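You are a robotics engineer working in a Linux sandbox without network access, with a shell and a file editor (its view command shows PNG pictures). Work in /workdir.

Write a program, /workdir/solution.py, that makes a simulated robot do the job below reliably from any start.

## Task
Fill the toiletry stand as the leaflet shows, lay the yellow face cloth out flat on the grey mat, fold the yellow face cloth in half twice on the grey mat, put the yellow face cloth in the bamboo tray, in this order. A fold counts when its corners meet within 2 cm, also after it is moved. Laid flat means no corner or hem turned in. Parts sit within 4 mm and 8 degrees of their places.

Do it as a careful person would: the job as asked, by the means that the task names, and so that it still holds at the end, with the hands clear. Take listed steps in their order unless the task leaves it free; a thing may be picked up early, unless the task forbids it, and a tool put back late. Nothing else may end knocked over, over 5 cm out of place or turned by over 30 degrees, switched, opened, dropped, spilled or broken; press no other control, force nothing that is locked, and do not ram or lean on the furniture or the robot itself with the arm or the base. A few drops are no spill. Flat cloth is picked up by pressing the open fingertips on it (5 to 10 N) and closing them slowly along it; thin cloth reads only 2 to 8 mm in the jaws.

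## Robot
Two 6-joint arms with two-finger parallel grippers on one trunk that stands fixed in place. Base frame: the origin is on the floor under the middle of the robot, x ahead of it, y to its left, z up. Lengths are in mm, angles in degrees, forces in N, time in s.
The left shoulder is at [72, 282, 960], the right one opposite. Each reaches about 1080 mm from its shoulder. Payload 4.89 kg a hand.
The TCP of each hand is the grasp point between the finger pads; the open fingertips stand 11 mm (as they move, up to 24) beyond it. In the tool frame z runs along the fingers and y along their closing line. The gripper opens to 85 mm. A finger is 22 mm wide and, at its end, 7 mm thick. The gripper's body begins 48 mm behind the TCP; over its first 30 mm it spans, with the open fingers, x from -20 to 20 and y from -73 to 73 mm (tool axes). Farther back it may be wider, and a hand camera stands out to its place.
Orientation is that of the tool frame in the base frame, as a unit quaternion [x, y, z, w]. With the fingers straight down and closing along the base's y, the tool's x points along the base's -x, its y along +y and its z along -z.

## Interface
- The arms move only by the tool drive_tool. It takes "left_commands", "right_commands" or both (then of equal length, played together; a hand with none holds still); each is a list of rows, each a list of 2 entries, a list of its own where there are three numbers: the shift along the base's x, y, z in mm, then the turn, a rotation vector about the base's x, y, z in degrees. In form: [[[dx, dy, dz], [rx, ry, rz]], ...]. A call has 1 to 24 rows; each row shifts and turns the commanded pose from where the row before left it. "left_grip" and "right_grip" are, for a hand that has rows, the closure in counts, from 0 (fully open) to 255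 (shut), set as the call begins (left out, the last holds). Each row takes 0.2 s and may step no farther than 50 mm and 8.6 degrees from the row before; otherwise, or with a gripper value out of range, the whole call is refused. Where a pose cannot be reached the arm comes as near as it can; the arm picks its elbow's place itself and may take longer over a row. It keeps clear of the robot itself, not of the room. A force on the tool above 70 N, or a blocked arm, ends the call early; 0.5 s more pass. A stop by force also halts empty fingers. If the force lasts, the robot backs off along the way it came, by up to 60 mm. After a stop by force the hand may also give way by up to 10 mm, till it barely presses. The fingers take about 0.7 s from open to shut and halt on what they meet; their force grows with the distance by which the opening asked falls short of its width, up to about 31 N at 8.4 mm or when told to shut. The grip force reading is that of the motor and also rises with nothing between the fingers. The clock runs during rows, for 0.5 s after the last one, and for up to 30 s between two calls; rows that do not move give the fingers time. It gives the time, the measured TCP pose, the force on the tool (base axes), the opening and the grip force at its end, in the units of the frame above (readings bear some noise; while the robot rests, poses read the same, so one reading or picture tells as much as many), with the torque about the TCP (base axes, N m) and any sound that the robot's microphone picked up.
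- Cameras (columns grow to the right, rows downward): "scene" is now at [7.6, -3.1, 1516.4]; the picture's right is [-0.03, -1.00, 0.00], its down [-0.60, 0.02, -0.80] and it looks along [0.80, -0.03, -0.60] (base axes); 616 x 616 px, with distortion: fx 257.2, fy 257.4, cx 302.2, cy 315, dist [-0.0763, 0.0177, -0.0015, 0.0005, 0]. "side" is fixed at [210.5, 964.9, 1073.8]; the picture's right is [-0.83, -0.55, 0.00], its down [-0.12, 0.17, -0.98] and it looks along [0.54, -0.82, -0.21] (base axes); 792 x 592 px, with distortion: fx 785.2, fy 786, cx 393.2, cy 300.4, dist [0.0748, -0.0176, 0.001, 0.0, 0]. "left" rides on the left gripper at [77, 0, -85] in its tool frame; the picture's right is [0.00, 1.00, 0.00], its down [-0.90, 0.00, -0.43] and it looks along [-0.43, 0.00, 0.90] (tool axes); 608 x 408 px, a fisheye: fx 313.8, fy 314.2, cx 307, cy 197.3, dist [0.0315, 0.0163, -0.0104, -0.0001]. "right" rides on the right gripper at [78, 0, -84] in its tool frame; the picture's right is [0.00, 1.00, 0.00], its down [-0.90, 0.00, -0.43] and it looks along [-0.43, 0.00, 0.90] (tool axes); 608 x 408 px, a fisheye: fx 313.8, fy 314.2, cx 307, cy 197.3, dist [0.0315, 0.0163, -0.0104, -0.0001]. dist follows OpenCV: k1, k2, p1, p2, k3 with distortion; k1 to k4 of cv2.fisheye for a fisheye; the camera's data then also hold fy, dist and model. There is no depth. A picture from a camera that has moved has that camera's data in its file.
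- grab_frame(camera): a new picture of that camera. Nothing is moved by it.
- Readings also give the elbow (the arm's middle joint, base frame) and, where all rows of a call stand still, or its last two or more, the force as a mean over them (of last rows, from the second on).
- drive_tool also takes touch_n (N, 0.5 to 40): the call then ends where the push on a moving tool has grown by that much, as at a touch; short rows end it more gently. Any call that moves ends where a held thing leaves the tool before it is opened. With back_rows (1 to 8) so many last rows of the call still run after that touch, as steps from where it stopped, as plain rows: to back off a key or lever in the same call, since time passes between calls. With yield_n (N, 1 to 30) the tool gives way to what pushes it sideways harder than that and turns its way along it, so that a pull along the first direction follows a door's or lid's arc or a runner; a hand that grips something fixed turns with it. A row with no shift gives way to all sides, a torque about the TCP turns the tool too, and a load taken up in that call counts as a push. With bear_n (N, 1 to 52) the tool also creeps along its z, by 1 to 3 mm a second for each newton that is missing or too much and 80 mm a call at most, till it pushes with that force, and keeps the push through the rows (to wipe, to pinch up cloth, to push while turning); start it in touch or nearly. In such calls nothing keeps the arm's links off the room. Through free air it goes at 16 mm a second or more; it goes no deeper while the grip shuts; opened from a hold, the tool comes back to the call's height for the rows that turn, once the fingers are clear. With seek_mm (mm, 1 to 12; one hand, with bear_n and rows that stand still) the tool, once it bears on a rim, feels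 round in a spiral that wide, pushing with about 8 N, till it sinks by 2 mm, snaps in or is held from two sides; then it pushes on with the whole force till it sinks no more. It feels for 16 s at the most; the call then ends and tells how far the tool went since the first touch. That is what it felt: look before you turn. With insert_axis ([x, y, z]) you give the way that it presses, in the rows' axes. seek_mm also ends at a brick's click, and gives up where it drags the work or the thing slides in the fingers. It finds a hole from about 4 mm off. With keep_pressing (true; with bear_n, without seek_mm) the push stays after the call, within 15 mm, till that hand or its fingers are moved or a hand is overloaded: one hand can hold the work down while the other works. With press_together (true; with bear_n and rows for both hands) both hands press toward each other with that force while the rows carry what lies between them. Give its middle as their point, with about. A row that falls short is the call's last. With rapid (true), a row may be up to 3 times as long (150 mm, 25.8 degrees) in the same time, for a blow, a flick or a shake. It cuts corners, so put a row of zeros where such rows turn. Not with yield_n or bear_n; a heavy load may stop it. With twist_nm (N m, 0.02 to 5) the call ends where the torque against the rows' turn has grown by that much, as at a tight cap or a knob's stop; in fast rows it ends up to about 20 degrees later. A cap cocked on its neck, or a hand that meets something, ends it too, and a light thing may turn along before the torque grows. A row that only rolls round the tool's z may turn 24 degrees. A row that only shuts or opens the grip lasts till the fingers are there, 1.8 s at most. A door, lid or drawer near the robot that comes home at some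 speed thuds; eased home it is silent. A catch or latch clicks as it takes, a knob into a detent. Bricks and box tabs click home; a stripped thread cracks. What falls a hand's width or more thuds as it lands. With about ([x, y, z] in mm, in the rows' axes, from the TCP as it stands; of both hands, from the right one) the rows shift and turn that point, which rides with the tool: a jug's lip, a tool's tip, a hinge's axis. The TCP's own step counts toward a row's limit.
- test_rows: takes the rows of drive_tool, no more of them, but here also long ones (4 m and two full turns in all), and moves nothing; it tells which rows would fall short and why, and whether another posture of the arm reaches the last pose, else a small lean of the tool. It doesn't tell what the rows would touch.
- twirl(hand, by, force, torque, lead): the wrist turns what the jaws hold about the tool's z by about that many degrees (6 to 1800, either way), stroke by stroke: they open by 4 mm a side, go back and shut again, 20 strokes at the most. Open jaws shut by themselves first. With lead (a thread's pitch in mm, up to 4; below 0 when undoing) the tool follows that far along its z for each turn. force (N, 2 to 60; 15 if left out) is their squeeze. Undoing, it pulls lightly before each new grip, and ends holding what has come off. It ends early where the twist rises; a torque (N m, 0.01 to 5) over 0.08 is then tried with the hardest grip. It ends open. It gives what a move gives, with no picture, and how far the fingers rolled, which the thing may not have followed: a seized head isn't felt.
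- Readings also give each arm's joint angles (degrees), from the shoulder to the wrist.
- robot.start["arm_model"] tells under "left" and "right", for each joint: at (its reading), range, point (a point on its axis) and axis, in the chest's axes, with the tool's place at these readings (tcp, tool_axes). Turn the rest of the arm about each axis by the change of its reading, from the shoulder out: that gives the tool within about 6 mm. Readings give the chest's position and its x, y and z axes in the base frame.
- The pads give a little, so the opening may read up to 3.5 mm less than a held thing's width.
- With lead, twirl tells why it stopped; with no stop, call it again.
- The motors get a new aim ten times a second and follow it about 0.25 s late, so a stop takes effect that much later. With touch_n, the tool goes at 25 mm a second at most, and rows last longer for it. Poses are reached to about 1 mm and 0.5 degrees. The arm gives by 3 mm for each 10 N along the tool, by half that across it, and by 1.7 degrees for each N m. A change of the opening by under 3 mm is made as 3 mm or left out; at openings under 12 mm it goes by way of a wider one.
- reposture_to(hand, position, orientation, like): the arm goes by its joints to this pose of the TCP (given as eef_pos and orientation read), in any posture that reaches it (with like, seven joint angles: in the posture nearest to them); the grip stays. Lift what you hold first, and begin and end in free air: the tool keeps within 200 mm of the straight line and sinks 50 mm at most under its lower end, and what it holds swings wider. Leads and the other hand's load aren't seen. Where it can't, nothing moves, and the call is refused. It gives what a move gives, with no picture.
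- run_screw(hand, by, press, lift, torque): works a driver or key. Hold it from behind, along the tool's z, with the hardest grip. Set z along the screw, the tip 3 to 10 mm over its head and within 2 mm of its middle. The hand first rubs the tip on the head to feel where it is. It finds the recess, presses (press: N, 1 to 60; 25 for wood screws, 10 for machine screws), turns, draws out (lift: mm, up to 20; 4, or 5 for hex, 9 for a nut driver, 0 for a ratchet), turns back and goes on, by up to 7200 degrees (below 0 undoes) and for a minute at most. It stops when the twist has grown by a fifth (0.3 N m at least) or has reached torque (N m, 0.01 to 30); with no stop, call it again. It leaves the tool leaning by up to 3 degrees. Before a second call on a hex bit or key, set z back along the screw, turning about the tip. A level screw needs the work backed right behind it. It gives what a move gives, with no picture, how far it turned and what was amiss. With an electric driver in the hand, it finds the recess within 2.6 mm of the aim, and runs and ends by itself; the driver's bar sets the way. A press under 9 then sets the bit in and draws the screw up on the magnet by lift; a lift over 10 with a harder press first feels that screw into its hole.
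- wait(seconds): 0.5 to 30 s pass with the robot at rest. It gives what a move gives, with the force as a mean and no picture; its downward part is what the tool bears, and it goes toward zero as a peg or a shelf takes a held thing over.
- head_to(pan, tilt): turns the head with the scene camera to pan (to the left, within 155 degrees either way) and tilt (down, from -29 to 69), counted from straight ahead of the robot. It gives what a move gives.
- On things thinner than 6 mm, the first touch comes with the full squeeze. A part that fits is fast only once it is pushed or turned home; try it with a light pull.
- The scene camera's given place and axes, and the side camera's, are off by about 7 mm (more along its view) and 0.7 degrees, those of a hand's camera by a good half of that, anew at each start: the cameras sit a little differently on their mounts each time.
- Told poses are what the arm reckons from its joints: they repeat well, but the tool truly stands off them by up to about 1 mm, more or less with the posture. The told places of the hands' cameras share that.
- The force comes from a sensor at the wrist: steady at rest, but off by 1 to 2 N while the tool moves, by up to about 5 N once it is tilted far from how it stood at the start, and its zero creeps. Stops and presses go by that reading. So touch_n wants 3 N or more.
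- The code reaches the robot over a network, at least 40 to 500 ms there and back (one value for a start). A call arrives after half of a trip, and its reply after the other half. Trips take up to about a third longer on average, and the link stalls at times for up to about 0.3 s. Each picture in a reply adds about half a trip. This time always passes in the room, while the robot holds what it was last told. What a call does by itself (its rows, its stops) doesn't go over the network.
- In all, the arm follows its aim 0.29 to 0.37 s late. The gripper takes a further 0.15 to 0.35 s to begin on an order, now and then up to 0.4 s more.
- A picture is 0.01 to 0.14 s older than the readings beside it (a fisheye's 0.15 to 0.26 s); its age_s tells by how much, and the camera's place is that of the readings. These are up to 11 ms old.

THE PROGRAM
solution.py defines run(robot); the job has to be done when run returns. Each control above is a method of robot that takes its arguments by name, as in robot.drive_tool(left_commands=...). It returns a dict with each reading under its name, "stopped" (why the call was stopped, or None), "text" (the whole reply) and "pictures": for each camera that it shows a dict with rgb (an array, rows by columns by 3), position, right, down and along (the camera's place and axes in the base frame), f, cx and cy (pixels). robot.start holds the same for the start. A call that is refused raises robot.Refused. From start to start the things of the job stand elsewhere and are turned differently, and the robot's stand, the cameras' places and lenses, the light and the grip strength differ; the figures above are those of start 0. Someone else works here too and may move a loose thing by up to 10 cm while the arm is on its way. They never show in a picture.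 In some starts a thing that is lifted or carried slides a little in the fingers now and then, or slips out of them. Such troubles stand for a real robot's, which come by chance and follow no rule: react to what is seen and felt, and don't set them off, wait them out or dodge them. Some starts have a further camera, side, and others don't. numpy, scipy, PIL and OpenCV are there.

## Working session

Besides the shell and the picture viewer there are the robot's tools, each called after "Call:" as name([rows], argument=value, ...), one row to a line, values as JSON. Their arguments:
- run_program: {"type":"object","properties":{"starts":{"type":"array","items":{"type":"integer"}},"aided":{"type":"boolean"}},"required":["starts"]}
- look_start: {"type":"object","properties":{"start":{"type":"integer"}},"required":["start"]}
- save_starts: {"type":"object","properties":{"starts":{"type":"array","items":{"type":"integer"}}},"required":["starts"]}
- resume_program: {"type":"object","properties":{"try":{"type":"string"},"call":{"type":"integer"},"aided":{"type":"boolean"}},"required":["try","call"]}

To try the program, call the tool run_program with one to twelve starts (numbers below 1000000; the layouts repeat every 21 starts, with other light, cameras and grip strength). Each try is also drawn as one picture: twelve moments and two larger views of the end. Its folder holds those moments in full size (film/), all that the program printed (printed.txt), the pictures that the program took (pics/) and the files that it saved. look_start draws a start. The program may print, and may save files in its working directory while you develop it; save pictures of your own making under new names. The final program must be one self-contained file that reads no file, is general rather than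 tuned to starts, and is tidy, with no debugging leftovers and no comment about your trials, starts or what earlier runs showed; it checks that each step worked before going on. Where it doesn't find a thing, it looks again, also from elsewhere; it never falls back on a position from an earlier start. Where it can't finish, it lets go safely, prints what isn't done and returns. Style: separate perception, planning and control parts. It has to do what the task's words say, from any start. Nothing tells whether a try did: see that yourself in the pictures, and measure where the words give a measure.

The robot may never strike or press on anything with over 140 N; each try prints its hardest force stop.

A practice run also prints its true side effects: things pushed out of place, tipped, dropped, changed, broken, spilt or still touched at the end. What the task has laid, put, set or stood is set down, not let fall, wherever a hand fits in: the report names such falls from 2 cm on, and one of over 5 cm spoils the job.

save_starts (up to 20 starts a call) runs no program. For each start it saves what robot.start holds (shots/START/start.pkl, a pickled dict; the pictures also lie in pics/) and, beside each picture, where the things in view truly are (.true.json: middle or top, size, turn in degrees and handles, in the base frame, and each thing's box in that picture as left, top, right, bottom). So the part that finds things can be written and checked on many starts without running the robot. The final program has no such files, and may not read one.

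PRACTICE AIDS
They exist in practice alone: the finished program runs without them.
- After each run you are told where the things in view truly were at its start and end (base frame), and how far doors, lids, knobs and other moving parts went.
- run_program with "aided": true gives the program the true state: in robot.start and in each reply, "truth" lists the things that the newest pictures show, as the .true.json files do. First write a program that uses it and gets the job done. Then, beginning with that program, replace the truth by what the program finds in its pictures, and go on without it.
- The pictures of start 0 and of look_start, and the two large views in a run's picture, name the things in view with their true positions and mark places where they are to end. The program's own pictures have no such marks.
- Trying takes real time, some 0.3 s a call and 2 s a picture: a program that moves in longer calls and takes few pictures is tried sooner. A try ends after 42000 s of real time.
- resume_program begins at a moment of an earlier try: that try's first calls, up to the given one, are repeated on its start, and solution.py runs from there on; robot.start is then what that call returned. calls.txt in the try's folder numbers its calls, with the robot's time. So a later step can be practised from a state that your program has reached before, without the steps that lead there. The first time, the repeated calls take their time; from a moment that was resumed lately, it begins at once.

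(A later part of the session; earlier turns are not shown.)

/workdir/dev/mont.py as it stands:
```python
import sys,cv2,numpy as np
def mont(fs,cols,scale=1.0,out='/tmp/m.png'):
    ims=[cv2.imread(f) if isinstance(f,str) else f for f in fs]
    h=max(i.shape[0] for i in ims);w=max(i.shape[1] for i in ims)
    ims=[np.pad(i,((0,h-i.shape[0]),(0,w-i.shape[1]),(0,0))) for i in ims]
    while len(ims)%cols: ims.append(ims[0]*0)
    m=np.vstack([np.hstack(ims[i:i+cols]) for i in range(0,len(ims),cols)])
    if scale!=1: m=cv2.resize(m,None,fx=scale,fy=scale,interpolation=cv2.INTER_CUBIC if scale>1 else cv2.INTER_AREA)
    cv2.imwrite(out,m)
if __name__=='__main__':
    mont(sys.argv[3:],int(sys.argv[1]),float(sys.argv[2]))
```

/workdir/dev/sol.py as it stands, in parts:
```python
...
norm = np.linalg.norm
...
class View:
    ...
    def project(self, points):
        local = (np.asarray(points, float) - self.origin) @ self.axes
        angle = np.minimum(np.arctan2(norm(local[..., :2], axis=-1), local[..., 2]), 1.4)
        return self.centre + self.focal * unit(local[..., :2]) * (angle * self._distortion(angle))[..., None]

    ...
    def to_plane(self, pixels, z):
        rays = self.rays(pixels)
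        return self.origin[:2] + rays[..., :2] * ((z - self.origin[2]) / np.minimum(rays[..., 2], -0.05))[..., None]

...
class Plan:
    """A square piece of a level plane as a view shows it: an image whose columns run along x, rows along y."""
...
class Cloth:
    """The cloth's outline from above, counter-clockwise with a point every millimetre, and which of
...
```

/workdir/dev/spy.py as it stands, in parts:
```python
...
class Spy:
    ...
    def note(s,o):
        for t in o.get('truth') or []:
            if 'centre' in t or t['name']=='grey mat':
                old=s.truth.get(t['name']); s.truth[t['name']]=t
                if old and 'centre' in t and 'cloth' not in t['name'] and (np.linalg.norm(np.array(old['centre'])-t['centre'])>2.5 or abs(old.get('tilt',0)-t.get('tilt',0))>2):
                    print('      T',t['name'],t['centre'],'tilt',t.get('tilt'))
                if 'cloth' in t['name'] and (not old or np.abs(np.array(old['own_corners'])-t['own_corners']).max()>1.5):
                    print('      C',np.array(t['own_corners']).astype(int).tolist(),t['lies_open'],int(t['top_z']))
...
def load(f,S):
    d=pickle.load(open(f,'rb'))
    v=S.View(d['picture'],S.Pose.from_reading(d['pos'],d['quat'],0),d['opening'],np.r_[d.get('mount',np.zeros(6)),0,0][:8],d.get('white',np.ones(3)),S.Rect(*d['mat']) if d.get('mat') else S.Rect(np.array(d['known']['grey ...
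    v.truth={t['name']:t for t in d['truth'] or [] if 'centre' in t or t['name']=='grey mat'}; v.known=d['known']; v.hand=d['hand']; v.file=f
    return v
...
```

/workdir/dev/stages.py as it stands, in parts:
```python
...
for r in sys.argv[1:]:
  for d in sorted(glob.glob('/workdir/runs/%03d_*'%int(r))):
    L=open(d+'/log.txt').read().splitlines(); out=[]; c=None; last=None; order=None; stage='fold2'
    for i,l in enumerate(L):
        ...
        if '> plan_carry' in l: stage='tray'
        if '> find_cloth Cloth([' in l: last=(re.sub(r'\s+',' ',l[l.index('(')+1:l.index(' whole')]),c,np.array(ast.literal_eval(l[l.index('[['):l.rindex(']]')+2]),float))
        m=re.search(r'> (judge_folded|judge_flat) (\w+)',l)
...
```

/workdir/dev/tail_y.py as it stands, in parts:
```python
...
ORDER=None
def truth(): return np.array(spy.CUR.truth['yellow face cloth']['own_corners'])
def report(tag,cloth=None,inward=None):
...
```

```bash
cd /workdir/dev; cat > f1.py <<'E'
"""f1.py runs : decomposition of the first fold's error"""
import sys,glob,numpy as np,re,ast
rows=[]
for r in sys.argv[1:]:
  for d in sorted(glob.glob('/workdir/runs/%03d_*'%int(r))):
    L=open(d+'/log.txt').read().splitlines(); c=None; K=None; rec=None
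    def cafter(i):
        return np.array(eval(L[i+1][8:L[i+1].rindex(']')+1])) if L[i+1].startswith('      C') else c
    for i,l in enumerate(L):
        if l.startswith('      C'): c=np.array(eval(l[8:l.rindex(']')+1]))
        if '> find_cloth Cloth([' in l: K=np.array(ast.literal_eval(l[l.index('[['):l.rindex(']]')+2]),float)
        if '> plan_first_fold (' in l:
            idx=[np.linalg.norm(c[:,:2]-k,axis=1).argmin() for k in K]; rec=dict(d=d[14:],K=K,idx=idx,c0=c[idx],call=0)
        if rec:
            if '] pinch ' in l and ' t=' in l: rec['c1']=cafter(i)[idx]; rec['w']=[float(x) for x in re.findall(r' w([\d.]+)',l)]
            if '] lead ' in l: rec['c2']=cafter(i)[idx]; rec['call']=int(l[1:l.index(']')])
            if '] locate_cloth' in l:
                rec['c3']=cafter(i)[idx]
                if 'c2' in rec: rows.append(rec)
                rec=None
X=[]
for q in rows:
    s=f"{q['d'][-2:]}@{q['call']:<4d}"
    for k,(f,n) in enumerate(((0,1),(3,2))):
        u=q['K'][f]-q['K'][n]; ln=np.linalg.norm(u); u/=ln; x=lambda p:(p[:2]-q['K'][n])@u
        v=[ln,x(q['c0'][f])-ln,q['c0'][f][2]-746,x(q['c0'][n]),q['c0'][n][2]-746,x(q['c1'][n]),x(q['c2'][n]),x(q['c3'][n]),x(q['c2'][f]),x(q['c3'][f]),q['c3'][f][2]-746,x(q['c3'][f])-x(q['c3'][n]),q['w'][k]]
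        X.append(v); s+=' | %3.0f far%3.0f z%2.0f near%3.0f z%2.0f>%3.0f%3.0f%3.0f top%3.0f%4.0f z%2.0f err%4.0f w%.1f'%tuple(v)
    print(s)
X=np.array(X); print(X.mean(0).round(1)); print(X.std(0).round(1))
E
python3 f1.py 48 51
```

```text
21@274  | 288 far -5 z 9 near  1 z14> 19 19 12 top 37  12 z 8 err  -0 w3.5 | 291 far -5 z 6 near -1 z 0> 18 18 15 top 31  17 z 5 err   2 w3.8
25@271  | 275 far -2 z 0 near -3 z 0>  7 11  8 top 50   5 z12 err  -4 w4.4 | 283 far  0 z 8 near  1 z 0> 13 13  9 top 46   7 z13 err  -2 w4.4
35@234  | 288 far -3 z 6 near -2 z 0> 20 20 20 top 41   8 z 5 err -12 w2.9 | 288 far -6 z 7 near -3 z 0> 16 15  8 top 32  12 z 6 err   4 w2.9
36@216  | 289 far -4 z 7 near  0 z 0> 22 22 21 top 48  12 z 8 err  -9 w4.1 | 289 far -6 z 9 near  2 z11> 23 24 17 top 35  21 z 8 err   4 w2.9
21@219  | 280 far  2 z 1 near  0 z 0> 13 16 12 top 51  11 z17 err  -1 w4.5 | 281 far -0 z 2 near -2 z 0> 12 12  7 top 47   8 z 9 err   1 w4.5
21@354  | 285 far -1 z 0 near -0 z 4> 14 13 12 top 51  45 z13 err  33 w5.9 | 264 far -4 z 1 near  0 z 0> 14 14  9 top 43  44 z15 err  34 w12.2
21@447  | 286 far -1 z 0 near -1 z 0> 15 15 12 top 52  12 z11 err   0 w6.3 | 280 far  2 z 2 near -1 z 6> 13 13  7 top 46   7 z10 err   0 w4.9
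22@208  | 283 far  1 z 3 near -1 z 3> 10 13  6 top 53  14 z18 err   8 w6.5 | 283 far  1 z 2 near -1 z 0> 16 16  9 top 47   7 z 6 err  -2 w4.3
22@358  | 286 far -4 z 4 near -1 z 1>  5  9  3 top 40  24 z 7 err  22 w2.9 | 288 far -2 z 4 near -0 z 0> 16 15  9 top 43  16 z15 err   7 w3.6
22@490  | 282 far  1 z 2 near  1 z 0> 13 13 13 top 51   6 z18 err  -7 w6.5 | 286 far -6 z 0 near -1 z 0> 16 16  8 top 46   8 z10 err  -0 w4.3
22@661  | 284 far -2 z 7 near -2 z 5>  6  7  7 top 41  28 z 6 err  21 w2.9 | 290 far -3 z 4 near -2 z 2> 18 18 15 top 32   9 z 4 err  -6 w3.6
22@790  | 287 far -7 z 9 near -1 z 0>  7  6  5 top 40   3 z 6 err  -2 w4.0 | 286 far  0 z 1 near -1 z 0> 18 18 11 top 46   9 z 8 err  -2 w4.3
22@924  | 285 far  0 z 4 near  1 z 0> 13 14 11 top 51   8 z12 err  -3 w6.5 | 283 far -5 z 0 near -1 z 0> 15 15  9 top 47   8 z 9 err  -1 w4.3
23@265  | 281 far -1 z 0 near -2 z 0> 12 12 14 top 49   3 z16 err -11 w4.4 | 284 far -2 z 0 near -2 z 0> 14 14  8 top 47  10 z10 err   2 w4.4
23@419  | 285 far -0 z 3 near -1 z 1> 15 18 12 top 51   9 z 7 err  -3 w4.4 | 291 far -4 z 4 near  0 z 0> 18 18 12 top 32  16 z10 err   4 w3.2
25@220  | 287 far -1 z 6 near  1 z 1> 18 18 13 top 51  14 z17 err   1 w4.4 | 288 far -2 z 6 near -1 z 0> 17 17 10 top 32  13 z 5 err   3 w2.9
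26@247  | 282 far  2 z 0 near -1 z 0> 13 17 11 top 52   6 z 6 err  -5 w4.3 | 280 far  1 z 0 near -2 z 0> 12 11  5 top 46  12 z17 err   7 w4.3
26@380  | 284 far  0 z 2 near -1 z 0> 14 22 14 top 51   9 z14 err  -5 w4.7 | 279 far -2 z 0 near -3 z 0> 10  9  3 top 46   8 z10 err   5 w4.3
26@560  | 286 far  0 z 3 near  0 z 3> 16 16 11 top 50  12 z15 err   1 w4.3 | 282 far  0 z 6 near -2 z 3> 13 13  8 top 46   7 z 5 err  -1 w6.1
26@722  | 289 far -6 z 9 near -1 z 0> 14 17 14 top 40  22 z 6 err   8 w3.2 | 290 far -3 z 0 near -0 z 0> 19 19 15 top 45  17 z20 err   2 w4.3
26@871  | 263 far-13 z 0 near  1 z 0> 14 14 11 top 52 -11 z15 err -22 w13.0 | 284 far -3 z 0 near -1 z 0> 15 15  9 top 46   7 z11 err  -2 w6.1
27@350  | 289 far -7 z11 near  1 z 0> 13 13 13 top 42  13 z 6 err   0 w3.2 | 286 far -1 z 1 near -1 z 0> 13 13  9 top 49  15 z11 err   6 w5.9
27@486  | 286 far -3 z 5 near -1 z 0> 16 22 14 top 48   7 z10 err  -7 w5.1 | 283 far -2 z 0 near -0 z 2> 14 14  8 top 45   7 z10 err  -1 w4.9
27@650  | 285 far  1 z 0 near -1 z 0> 14 14 12 top 53   3 z 7 err  -8 w5.1 | 275 far  0 z 0 near -1 z 0> 25 25 23 top 61  22 z12 err  -1 w4.3
28@220  | 279 far  1 z 0 near -3 z 0> 12 12 12 top 52  -4 z11 err -16 w5.7 | 278 far  1 z 1 near -2 z 0> 11 11  8 top 46   7 z 8 err  -1 w4.6
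28@400  | 281 far -1 z 0 near -1 z 0> 12 15 10 top 51  13 z19 err   3 w4.2 | 282 far -2 z 2 near -3 z 0> 13 13  7 top 46   9 z 9 err   2 w5.7
29@206  | 282 far -1 z 1 near -1 z 0> 13 13 13 top 49   0 z12 err -13 w4.1 | 285 far -1 z 0 near -1 z 0> 16 16  8 top 44   6 z 8 err  -2 w4.1
29@451  | 283 far -4 z 0 near -1 z 0> 14 14 14 top 49   4 z19 err -10 w4.1 | 284 far -1 z 0 near  0 z 0> 15 15 14 top 46   6 z 9 err  -8 w4.1
29@587  | 287 far -5 z 9 near  2 z13> 17 17 10 top 49  11 z13 err   1 w4.1 | 285 far -1 z 0 near -2 z 0> 16 15  8 top 46  12 z11 err   4 w4.1
29@744  | 284 far -1 z 2 near  0 z 2> 15 16 12 top 51  16 z18 err   4 w4.1 | 284 far -3 z 0 near -0 z 1> 16 16 10 top 46   8 z13 err  -2 w4.1
29@880  | 284 far  1 z 8 near  2 z 1> 17 17 14 top 51   9 z 8 err  -5 w4.1 | 283 far -7 z 1 near -1 z 0> 14 14  9 top 46   8 z10 err  -1 w4.4
30@211  | 283 far  1 z 2 near -1 z 0> 10 12  7 top 53  12 z18 err   5 w5.9 | 283 far -0 z 1 near -1 z 0> 15 15 11 top 46  10 z 9 err  -1 w5.6
30@349  | 280 far  3 z 7 near  0 z 0> 11 14 12 top 51   8 z11 err  -4 w4.0 | 282 far -1 z 0 near -2 z 3> 14 14 14 top 45   8 z 6 err  -6 w4.3
30@568  | 284 far  1 z 1 near -2 z 0> 15 16 15 top 49  10 z 7 err  -5 w4.0 | 291 far -4 z 3 near  0 z 0> 15 15 11 top 46  27 z14 err  16 w4.0
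30@746  | 283 far -5 z 5 near -3 z 0> 10 10  9 top 66  -1 z11 err -10 w2.3 | 289 far -4 z 9 near -2 z 1>  9  9  7 top 36  21 z 6 err  13 w2.9
30@926  | 284 far  0 z 0 near -1 z 0> 10 15  9 top 52  12 z17 err   3 w4.0 | 283 far -1 z 0 near -5 z 5> 13 13  8 top 46   9 z 5 err   1 w4.3
31@224  | 288 far -2 z 4 near  3 z13> 15 17 13 top 42  23 z 9 err  10 w3.1 | 289 far -5 z 8 near -2 z 0> 17 16  9 top 32  12 z 5 err   3 w3.9
31@337  | 282 far -0 z 0 near -1 z 0> 14 15 12 top 51  10 z17 err  -2 w4.5 | 282 far -5 z 0 near -2 z 0> 13 12  7 top 45  12 z13 err   5 w4.5
31@634  | 280 far -3 z 0 near -2 z 0> 11 14 11 top 51  14 z21 err   3 w5.9 | 283 far  0 z 0 near -1 z 0> 15 14 10 top 48  11 z 9 err   1 w4.5
31@742  | 284 far -1 z 0 near -1 z 9> 15 16 14 top 51  -1 z 6 err -15 w4.5 | 282 far -2 z 0 near -3 z 0> 12 12  8 top 48  14 z17 err   6 w5.9
31@918  | 290 far -4 z 6 near  0 z 0> 15 15 13 top 40  17 z 6 err   4 w2.8 | 285 far -0 z 0 near -2 z 0> 16 15  9 top 46  10 z 7 err   1 w4.5
38@207  | 279 far  3 z 2 near -1 z 0> 13 16 10 top 52  11 z18 err   1 w4.3 | 283 far  1 z 1 near  1 z 0> 16 16 10 top 46   9 z 8 err  -1 w4.7
38@357  | 278 far -2 z 0 near  7 z17> 19 21 11 top 50  10 z18 err  -1 w6.8 | 285 far -0 z 5 near  1 z 1> 15 15 10 top 48  13 z14 err   3 w6.5
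38@470  | 287 far -1 z 0 near  2 z 0> 17 17 17 top 52  -7 z11 err -24 w4.3 | 266 far 10 z 0 near -1 z 0> 13 12  8 top 59 -11 z 0 err -19 w6.5
38@731  | 281 far -4 z 4 near  0 z10> 13 16  9 top 49   8 z14 err  -1 w4.3 | 289 far -5 z11 near  1 z 0> 19 19 16 top 37  17 z 6 err   1 w2.8
38@889  | 288 far  1 z 0 near  1 z 0> 17 18 13 top 53  15 z20 err   2 w4.3 | 283 far -5 z 6 near -2 z 0> 13 13 13 top 46  11 z 7 err  -2 w4.0
41@264  | 289 far -3 z 7 near  1 z 0> 15 23 16 top 50   8 z15 err  -8 w5.5 | 283 far -4 z 5 near -3 z 3> 11 10  5 top 45   9 z 7 err   4 w5.5
41@441  | 282 far -5 z 3 near  3 z 0> 16 17 11 top 50  12 z19 err   1 w5.5 | 285 far -0 z 1 near  1 z 0> 15 15  8 top 46   6 z 8 err  -2 w4.0
41@622  | 287 far -2 z 0 near -0 z 8> 18 21 16 top 49  11 z18 err  -5 w5.5 | 290 far -8 z10 near -1 z 1> 17 17 14 top 29  11 z 5 err  -3 w2.8
41@758  | 281 far  1 z 8 near  0 z 0> 18 18 17 top 50 -18 z 0 err -35 w4.0 | 283 far -3 z 2 near -1 z 4> 14 15 10 top 44   3 z15 err  -8 w4.0
[283.8  -1.9   2.9  -0.7   1.5  14.5  15.2  11.   46.5  10.4  10.8  -0.5
   4.6]
[4.9 3.  3.2 1.6 3.4 3.2 3.3 3.5 6.3 8.6 4.8 9.4 1.5]
```

```bash
cd /workdir/dev; cat > crop.py <<'E'
"""crop.py half scale cols file... : plan views round the true corners (bottom one's height), true corners marked"""
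import sys,cv2,glob,numpy as np,sol as S,spy
from mont import mont
def planimg(v,c,half,z,pitch):
    p=S.Plan(v,c,half,z,pitch); im=cv2.remap(cv2.cvtColor(v.picture['rgb'],cv2.COLOR_RGB2BGR),p.pixels,None,cv2.INTER_CUBIC)
    return p,im
if __name__=='__main__':
  ims=[]
  for a in sys.argv[4:]:
    for f in sorted(glob.glob('/workdir/runs/'+a)):
        v=spy.load(f,S); C=np.array(v.truth['yellow face cloth']['own_corners']); half=float(sys.argv[1]); k=float(sys.argv[2])
        p,im=planimg(v,(C[:,:2].max(0)+C[:,:2].min(0))/2,half,755,1/k)
        for c in C:
            q=(v.to_plane(v.project(c),755)-p.corner)*k; cv2.circle(im,tuple(q.round().astype(int)),2,(0,0,255),-1)
        cv2.putText(im,f[23:30],(3,15),0,.5,(255,255,255),1); ims.append(im)
  mont(ims,int(sys.argv[3]),1.)
E
python3 - <<'E'
import glob
def nxt(s,n):
    return [f for f in sorted(glob.glob(f'/workdir/runs/051_start{s}/v*_locate_cloth.pkl')) if int(f.split('/v')[1][:3].rstrip('_'))>n][0][14:]
print(' '.join(nxt(*a) for a in ((22,358),(30,568),(41,758),(29,206),(22,661),(38,207))),file=open('/tmp/fs','w'))
E
python3 crop.py 175 1.3 3 $(cat /tmp/fs)
```

```text
(no output)
```

View /tmp/m.png

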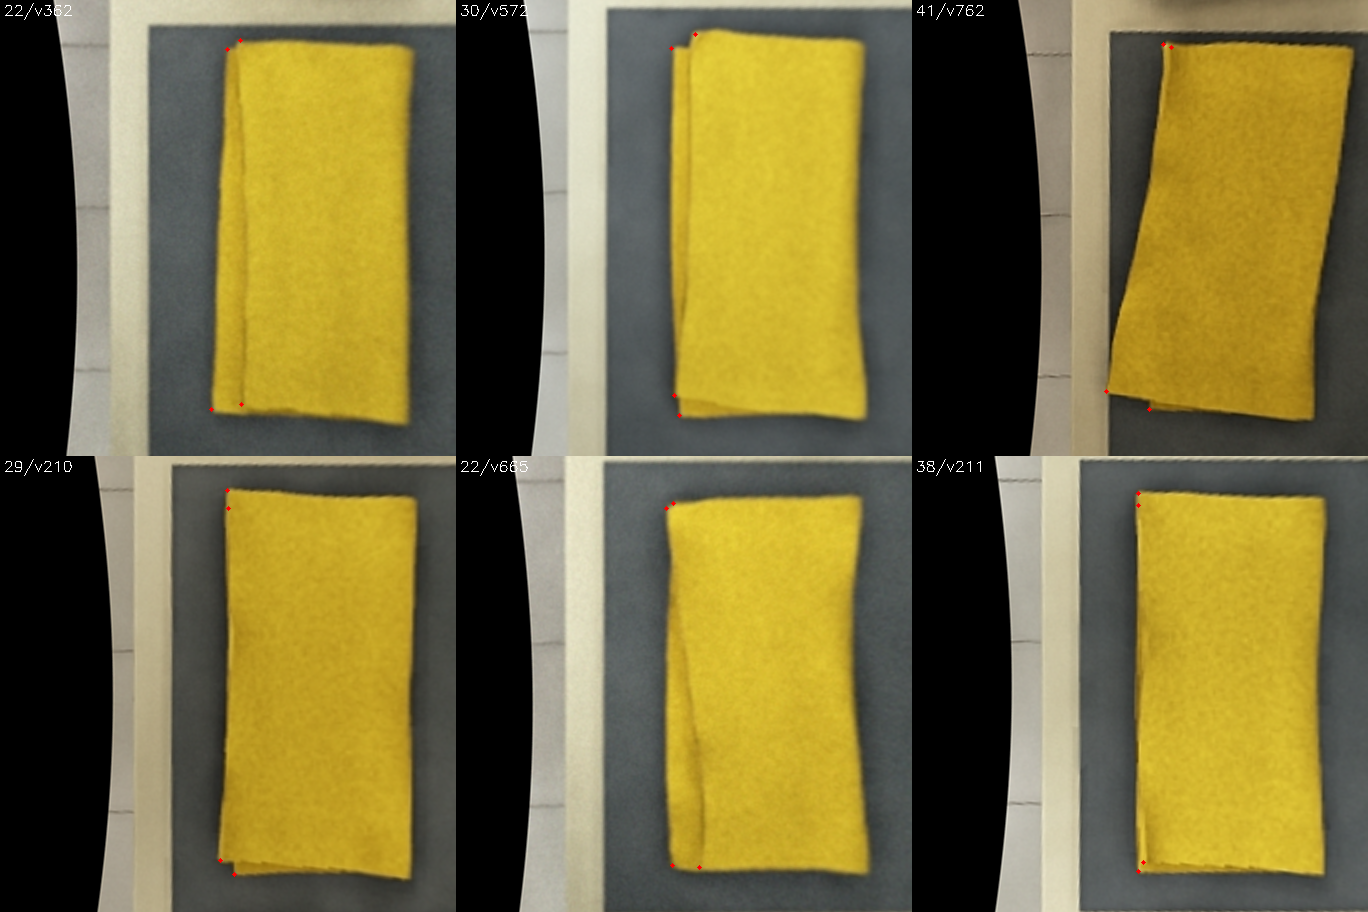

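```bash
cd /workdir/dev; for s in 22 23 28 31; do grep -E "grip_at_edge" ../runs/051_start$s/log.txt | cut -c1-150 | tail -3;  grep -B3 -A1 "plan_carry" ../runs/051_start$s/log.txt | grep "  C " ; done; cat > seq.py <<'E'
"""seq.py run_start first count cols : overhead views of the cloth in order"""
import sys,cv2,glob,numpy as np,sol as S,spy
from mont import mont
from crop import planimg
fs=sorted(glob.glob(f'/workdir/runs/{sys.argv[1]}/v*_locate_cloth.pkl'),key=lambda f:int(f.split('/v')[1].split('_')[0]))
ims=[]
for f in fs:
    n=int(f.split('/v')[1].split('_')[0])
    if n<int(sys.argv[2]) or len(ims)>=int(sys.argv[3]): continue
    v=spy.load(f,S); p,im=planimg(v,v.mat.centre,230,746,2.4); im=np.ascontiguousarray(im.transpose(1,0,2)[::-1,::-1]); cv2.putText(im,str(n),(3,12),0,.45,(0,0,255),1); ims.append(im)
mont(ims,int(sys.argv[4]),1.)
E
python3 seq.py 051_start25 0 42 7
```

```text
[953] grip_at_edge t=2342 R[ 500.7 -277.1  771.6] y-46 l[43 42] F[-2  0 -2] w78.5 g0
[954] grip_at_edge t=2347 R[ 551.3 -229.5  761.2] y-46 l[43 42] F[-1 -1 -3] w78.5 g0 touch_n=6
[955] grip_at_edge t=2349 R[ 551.2 -229.4  762.2] y-46 l[43 42] F[-3  0  0] w8.5 g30
      C [[560, -250, 715], [556, -248, 720], [539, -240, 739], [566, -243, 709]] 0.26 770
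      C [[568, -243, 728], [570, -232, 737], [554, -225, 757], [577, -241, 718]] 0.26 774
[448] grip_at_edge t=1047 R[ 504.8 -179.7  760. ] y-44 l[42 43] F[ 1 -3  3] w78.0 g0
[449] grip_at_edge t=1051 R[ 554.3 -131.   760.3] y-44 l[42 43] F[ 0 -3  2] w78.0 g0 touch_n=6
[450] grip_at_edge t=1053 R[ 553.8 -130.6  761.3] y-44 l[42 43] F[ 0 -2  5] w9.2 g30
      C [[560, -134, 757], [567, -136, 754], [579, -130, 739], [537, -135, 771]] 0.27 772
[429] grip_at_edge t=967 R[ 504.8 -182.5  761.1] y-42 l[40 44] F[-3  1 -1] w77.9 g0
[430] grip_at_edge t=971 R[ 552.9 -129.6  761.4] y-42 l[40 44] F[-4  0 -1] w77.9 g0 touch_n=6
[431] grip_at_edge t=973 R[ 552.8 -129.2  762.6] y-42 l[41 45] F[-4  0  1] w8.4 g35
      C [[539, -140, 739], [557, -150, 725], [562, -150, 717], [564, -143, 710]] 0.25 777
      C [[535, -133, 769], [574, -129, 749], [569, -143, 736], [577, -137, 723]] 0.26 777
[679] grip_at_edge t=1552 R[ 504.3 -130.2  759.9] y-44 l[42 43] F[ 1 -1  0] w78.1 g0
[680] grip_at_edge t=1556 R[554.  -79.2 760. ] y-43 l[41 43] F[ 1 -1  0] w78.1 g0 touch_n=6
[681] grip_at_edge t=1558 R[554.3 -78.8 761.5] y-44 l[41 44] F[2 0 3] w9.2 g32
      C [[542, -87, 743], [551, -99, 730], [557, -91, 722], [560, -86, 712]] 0.26 780
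      C [[541, -84, 771], [565, -82, 755], [575, -72, 747], [562, -90, 712]] 0.26 778
```

View /tmp/m.png

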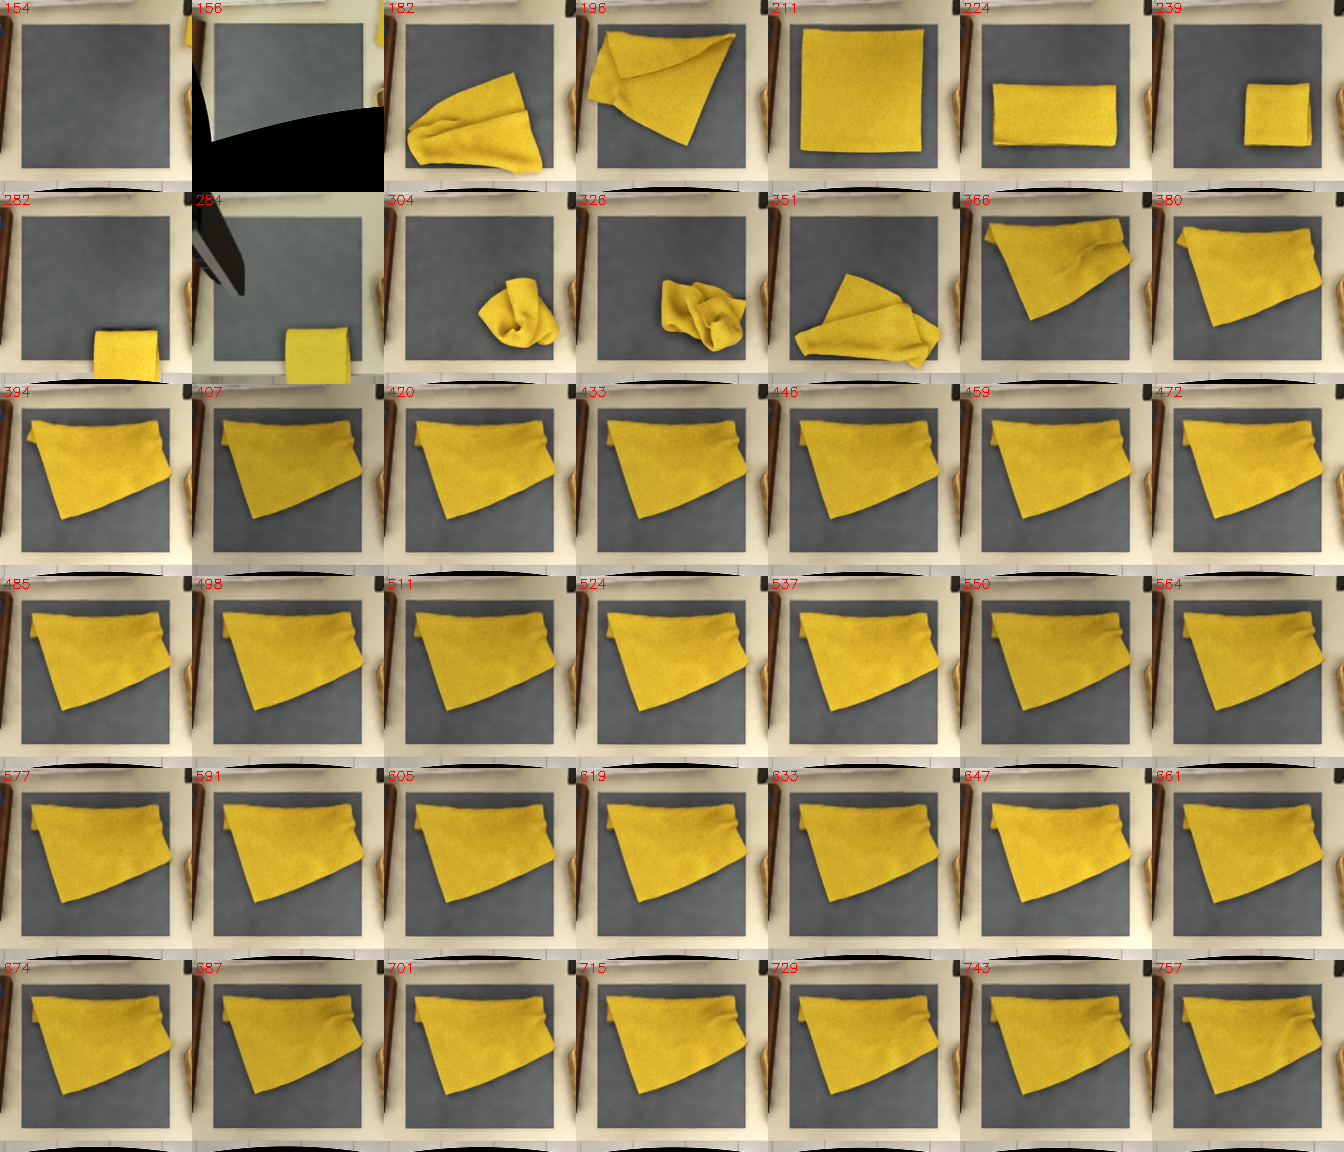

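```bash
cd /workdir/dev; cat > sp.py <<'E'
"""sp.py runs : each spreading step: what was pinched (distance to true corners) and what came of it"""
import sys,glob,numpy as np,re,collections
T=collections.Counter()
for r in sys.argv[1:]:
  for d in sorted(glob.glob('/workdir/runs/%03d_*'%int(r))):
    L=open(d+'/log.txt').read().splitlines(); c=None; out=[]; cur=None; op=0
    def near(p): 
        D=np.linalg.norm(c[:,:2]-p,axis=1); return int(D.argmin()) if D.min()<42 else -1
    for i,l in enumerate(L):
        if l.startswith('      C'): c=np.array(eval(l[8:l.rindex(']')+1])); op=float(l[l.rindex(']')+1:].split()[0])
        if '> judge_flat' in l:
            if cur: 
                res='F' if 'True' in l else '%d'%(op*10); out.append(cur+':'+res); T[(cur,res=='F')]+=1
            cur=None
        if '> plan_corner_pair' in l: cur=''
        if cur is not None and '] pinch' in l and 'touch_n' in l:
            P=[np.array(p.split()[:2],float) for p in re.findall(r' [LR]\[([^\]]*)\]',l)]; k=[near(p) for p in P]
            if len(k)==2: cur+='P'+('x' if max(k)<0 else 'h' if min(k)<0 else 'a' if (k[0]-k[1])%2 else 'd')
            else: cur+=('c' if k[0]>=0 else 'x')
        if cur is not None and '] lead' in l and 'STOP' in l: cur+='!'
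        if '> plan_first_fold' in l: out.append('|')
    print(d[-2:],' '.join(out))
for k in sorted({k for k,_ in T},key=lambda k:-T[k,0]-T[k,1]): print(k,T[k,True],'/',T[k,True]+T[k,False],end=';  ')
E
python3 sp.py 48 51; python3 seq.py 051_start27 0 42 7
```

```text
21 c:4 xx:4 xx:4 c:5 xc:8 Pa:F |
22 c:5 xx:5 xx:5 cc:7 Ph:7 xxx:7 xxx:7 xxx:7 xx:7 xxx:7 xx:7 cc:8 Pa:8 Pa:9 Pa:9 Pa:9 Pa:9 Pa:9 Pa:9 Pa:9 Pa:9 Pa:9 Pa:9 Pa:9 Pa:9 Pa:9 Pa:9 Pa:9 Pa:9 Pa:9 Pa:9 Pa:9 Pa:9 Pa:9 Pa:9 Pa:9 Pa:9 Pa:9 Pa:9
23 
25 c:4 xx:4 xx:4 c:3 c:3 xx:5 Pa:F |
35 cx:6 Pa:8 Pa:F |
36 c:5 Px:6 Pa:F |
38 
41 c:5 xx:5 ccc:5 xx:5 xx:5 ccc:5 xx:5 xx:5 ccc:5 xx:5 xx:5 ccc:5 xx:5 ccc:5 xx:5 xx:5 xx:5 xx:5 ccc:5 xx:5 ccc:5 xx:5 ccc:5 xx:5 xx:5 xx:5 ccc:5 xx:5 ccc:5 xx:5 xx:5 ccc:5 xx:5 xx:5 xx:5 ccc:5 xx:5 xx:5 ccc:5
21 cc:8 Pa:F | x:2 cx:6 Pa:F | x:2 cc:8 Pa:F | x:2 cc:4 Ph:7 Ph:7 Ph:7 Px:7 Px:7 Px:6 Px:7 Px:6 Px:7 Px:6 Px:6 Px:6 Px:6 Px:6 Px:6 Px:6 Px:6 Px:6 Px:6 Px:6 Px:6
22 cc:6 Pa:F | x:2 xc:4 Px:7 Pa:F | xx:5 Pd:5 Pa:F | x:2 c:3 cc:8 Pa:9 Pa:F | xc:5 Ph:8 Pa:F | x:2 cx:6 Pa:F |
23 cx:7 Pa:F | x:2 c:2 cc:8 Pa:F |
25 cx:6 Ph:7 Pa:F | x:2 c:2 xc:5 Px:6 Ph:6 Ph:6 Px:6 Px:6 Ph:6 Ph:6 Ph:6 Px:6 Ph:6 Px:6 Ph:6 Ph:6 Ph:6 Ph:6 Ph:6 Px:6 Ph:6 Ph:6 Px:6 Ph:6 Ph:6 Px:6 Ph:6 Ph:6 Px:6 Ph:6 Ph:6 Px:6 Ph:6
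26 cx:7 cx:6 Pa:F | x:3 cc:7 Pa:F | x:2 x:2 cc:3 xx:4 Pa:F | x:2 cx:3 Pd:7 Pa:8 Pa:F | x:2 x:2 xc:5 Pa:F | x:2 cx:3 Px:6 Px:6
27 cx:7 cx:4 Ph:4 Ph:4 Pa:4 Pa:5 Pa:5 Pa:5 Pa:7 Ph:7 Pa:F | x:2 cx:5 Pa:F | x:2 cc:2 Pd:3 Pd:5 Pd:F | x:2 cx:5 Pa:9 Pa:9 Pa:9 Pa:9 Pa:9 Pa:9 Pa:9 Pa:9 Pa:9
28 cx:7 Pa:8 Pa:F | x:2 c:2 c:2 cx:6 Pa:F |
29 cx:7 Pa:F | x:2 xc:3 Ph:5 Px:5 Px:5 Px:5 Px:5 Pa:4 cx:7 Pa:F | x:2 cx:5 Ph:F | x:2 x:3 cx:5 Pa:F | x:2 cc:7 Pa:F | x:2 x:3
30 cc:8 Pa:F | x:2 cx:5 Pa:F | xx:4 Pa:9 Pa:9 Pa:9 Pa:9 Pa:8 Pa:8 Pa:8 Pa:F | x:2 cx:4 Pa:8 Pa:F | Pa:F | x:2 c:3 c:3 xx:6 Pa:F |
31 cx:7 Ph:8 Pa:F | xx:4 Pa:F | x:2 xc:5 Pd:4 xc!:2 cx:4 Pd:6 Pd:5 Pd:5 Pd:5 Pa:6 Pa:6 Pa:6 Pa:F | cx:5 Pa:F | x:2 cx:3 Pa:3 Ph:6 Pa:8 Pa:F |
38 cc:7 Pa:F | x:2 cx:5 Pa:10 Pa:F | xx:4 Pd:F | x:2 cc:4 Px:5 Px:5 Px:5 Px:5 Px:5 Px:5 Px:5 Px:6 Px:6 Pa:F | xx:3 Pd:5 Ph:7 Pa:8 Pa:F |
41 cx:7 Ph:7 Ph:7 Ph:8 Pa:F | x:2 xc:4 cc:6 Pa:9 Pa:F | xx:4 Pd:4 Pd:4 xx:5 Pa:9 Pa:F | x:2 cx:5 Pa:F | x:3 cc:3 c:2 Ph:5 Ph:6 Pa:9 Pa:8 Pa:8 Pa:F |
Pa 49 / 115;  Px 0 / 45;  xx 0 / 43;  Ph 1 / 39;  x 0 / 36;  cx 0 / 28;  cc 0 / 17;  c 0 / 16;  Pd 2 / 14;  ccc 0 / 13;  xc 0 / 8;  xxx 0 / 4;  xc! 0 / 1;  
```

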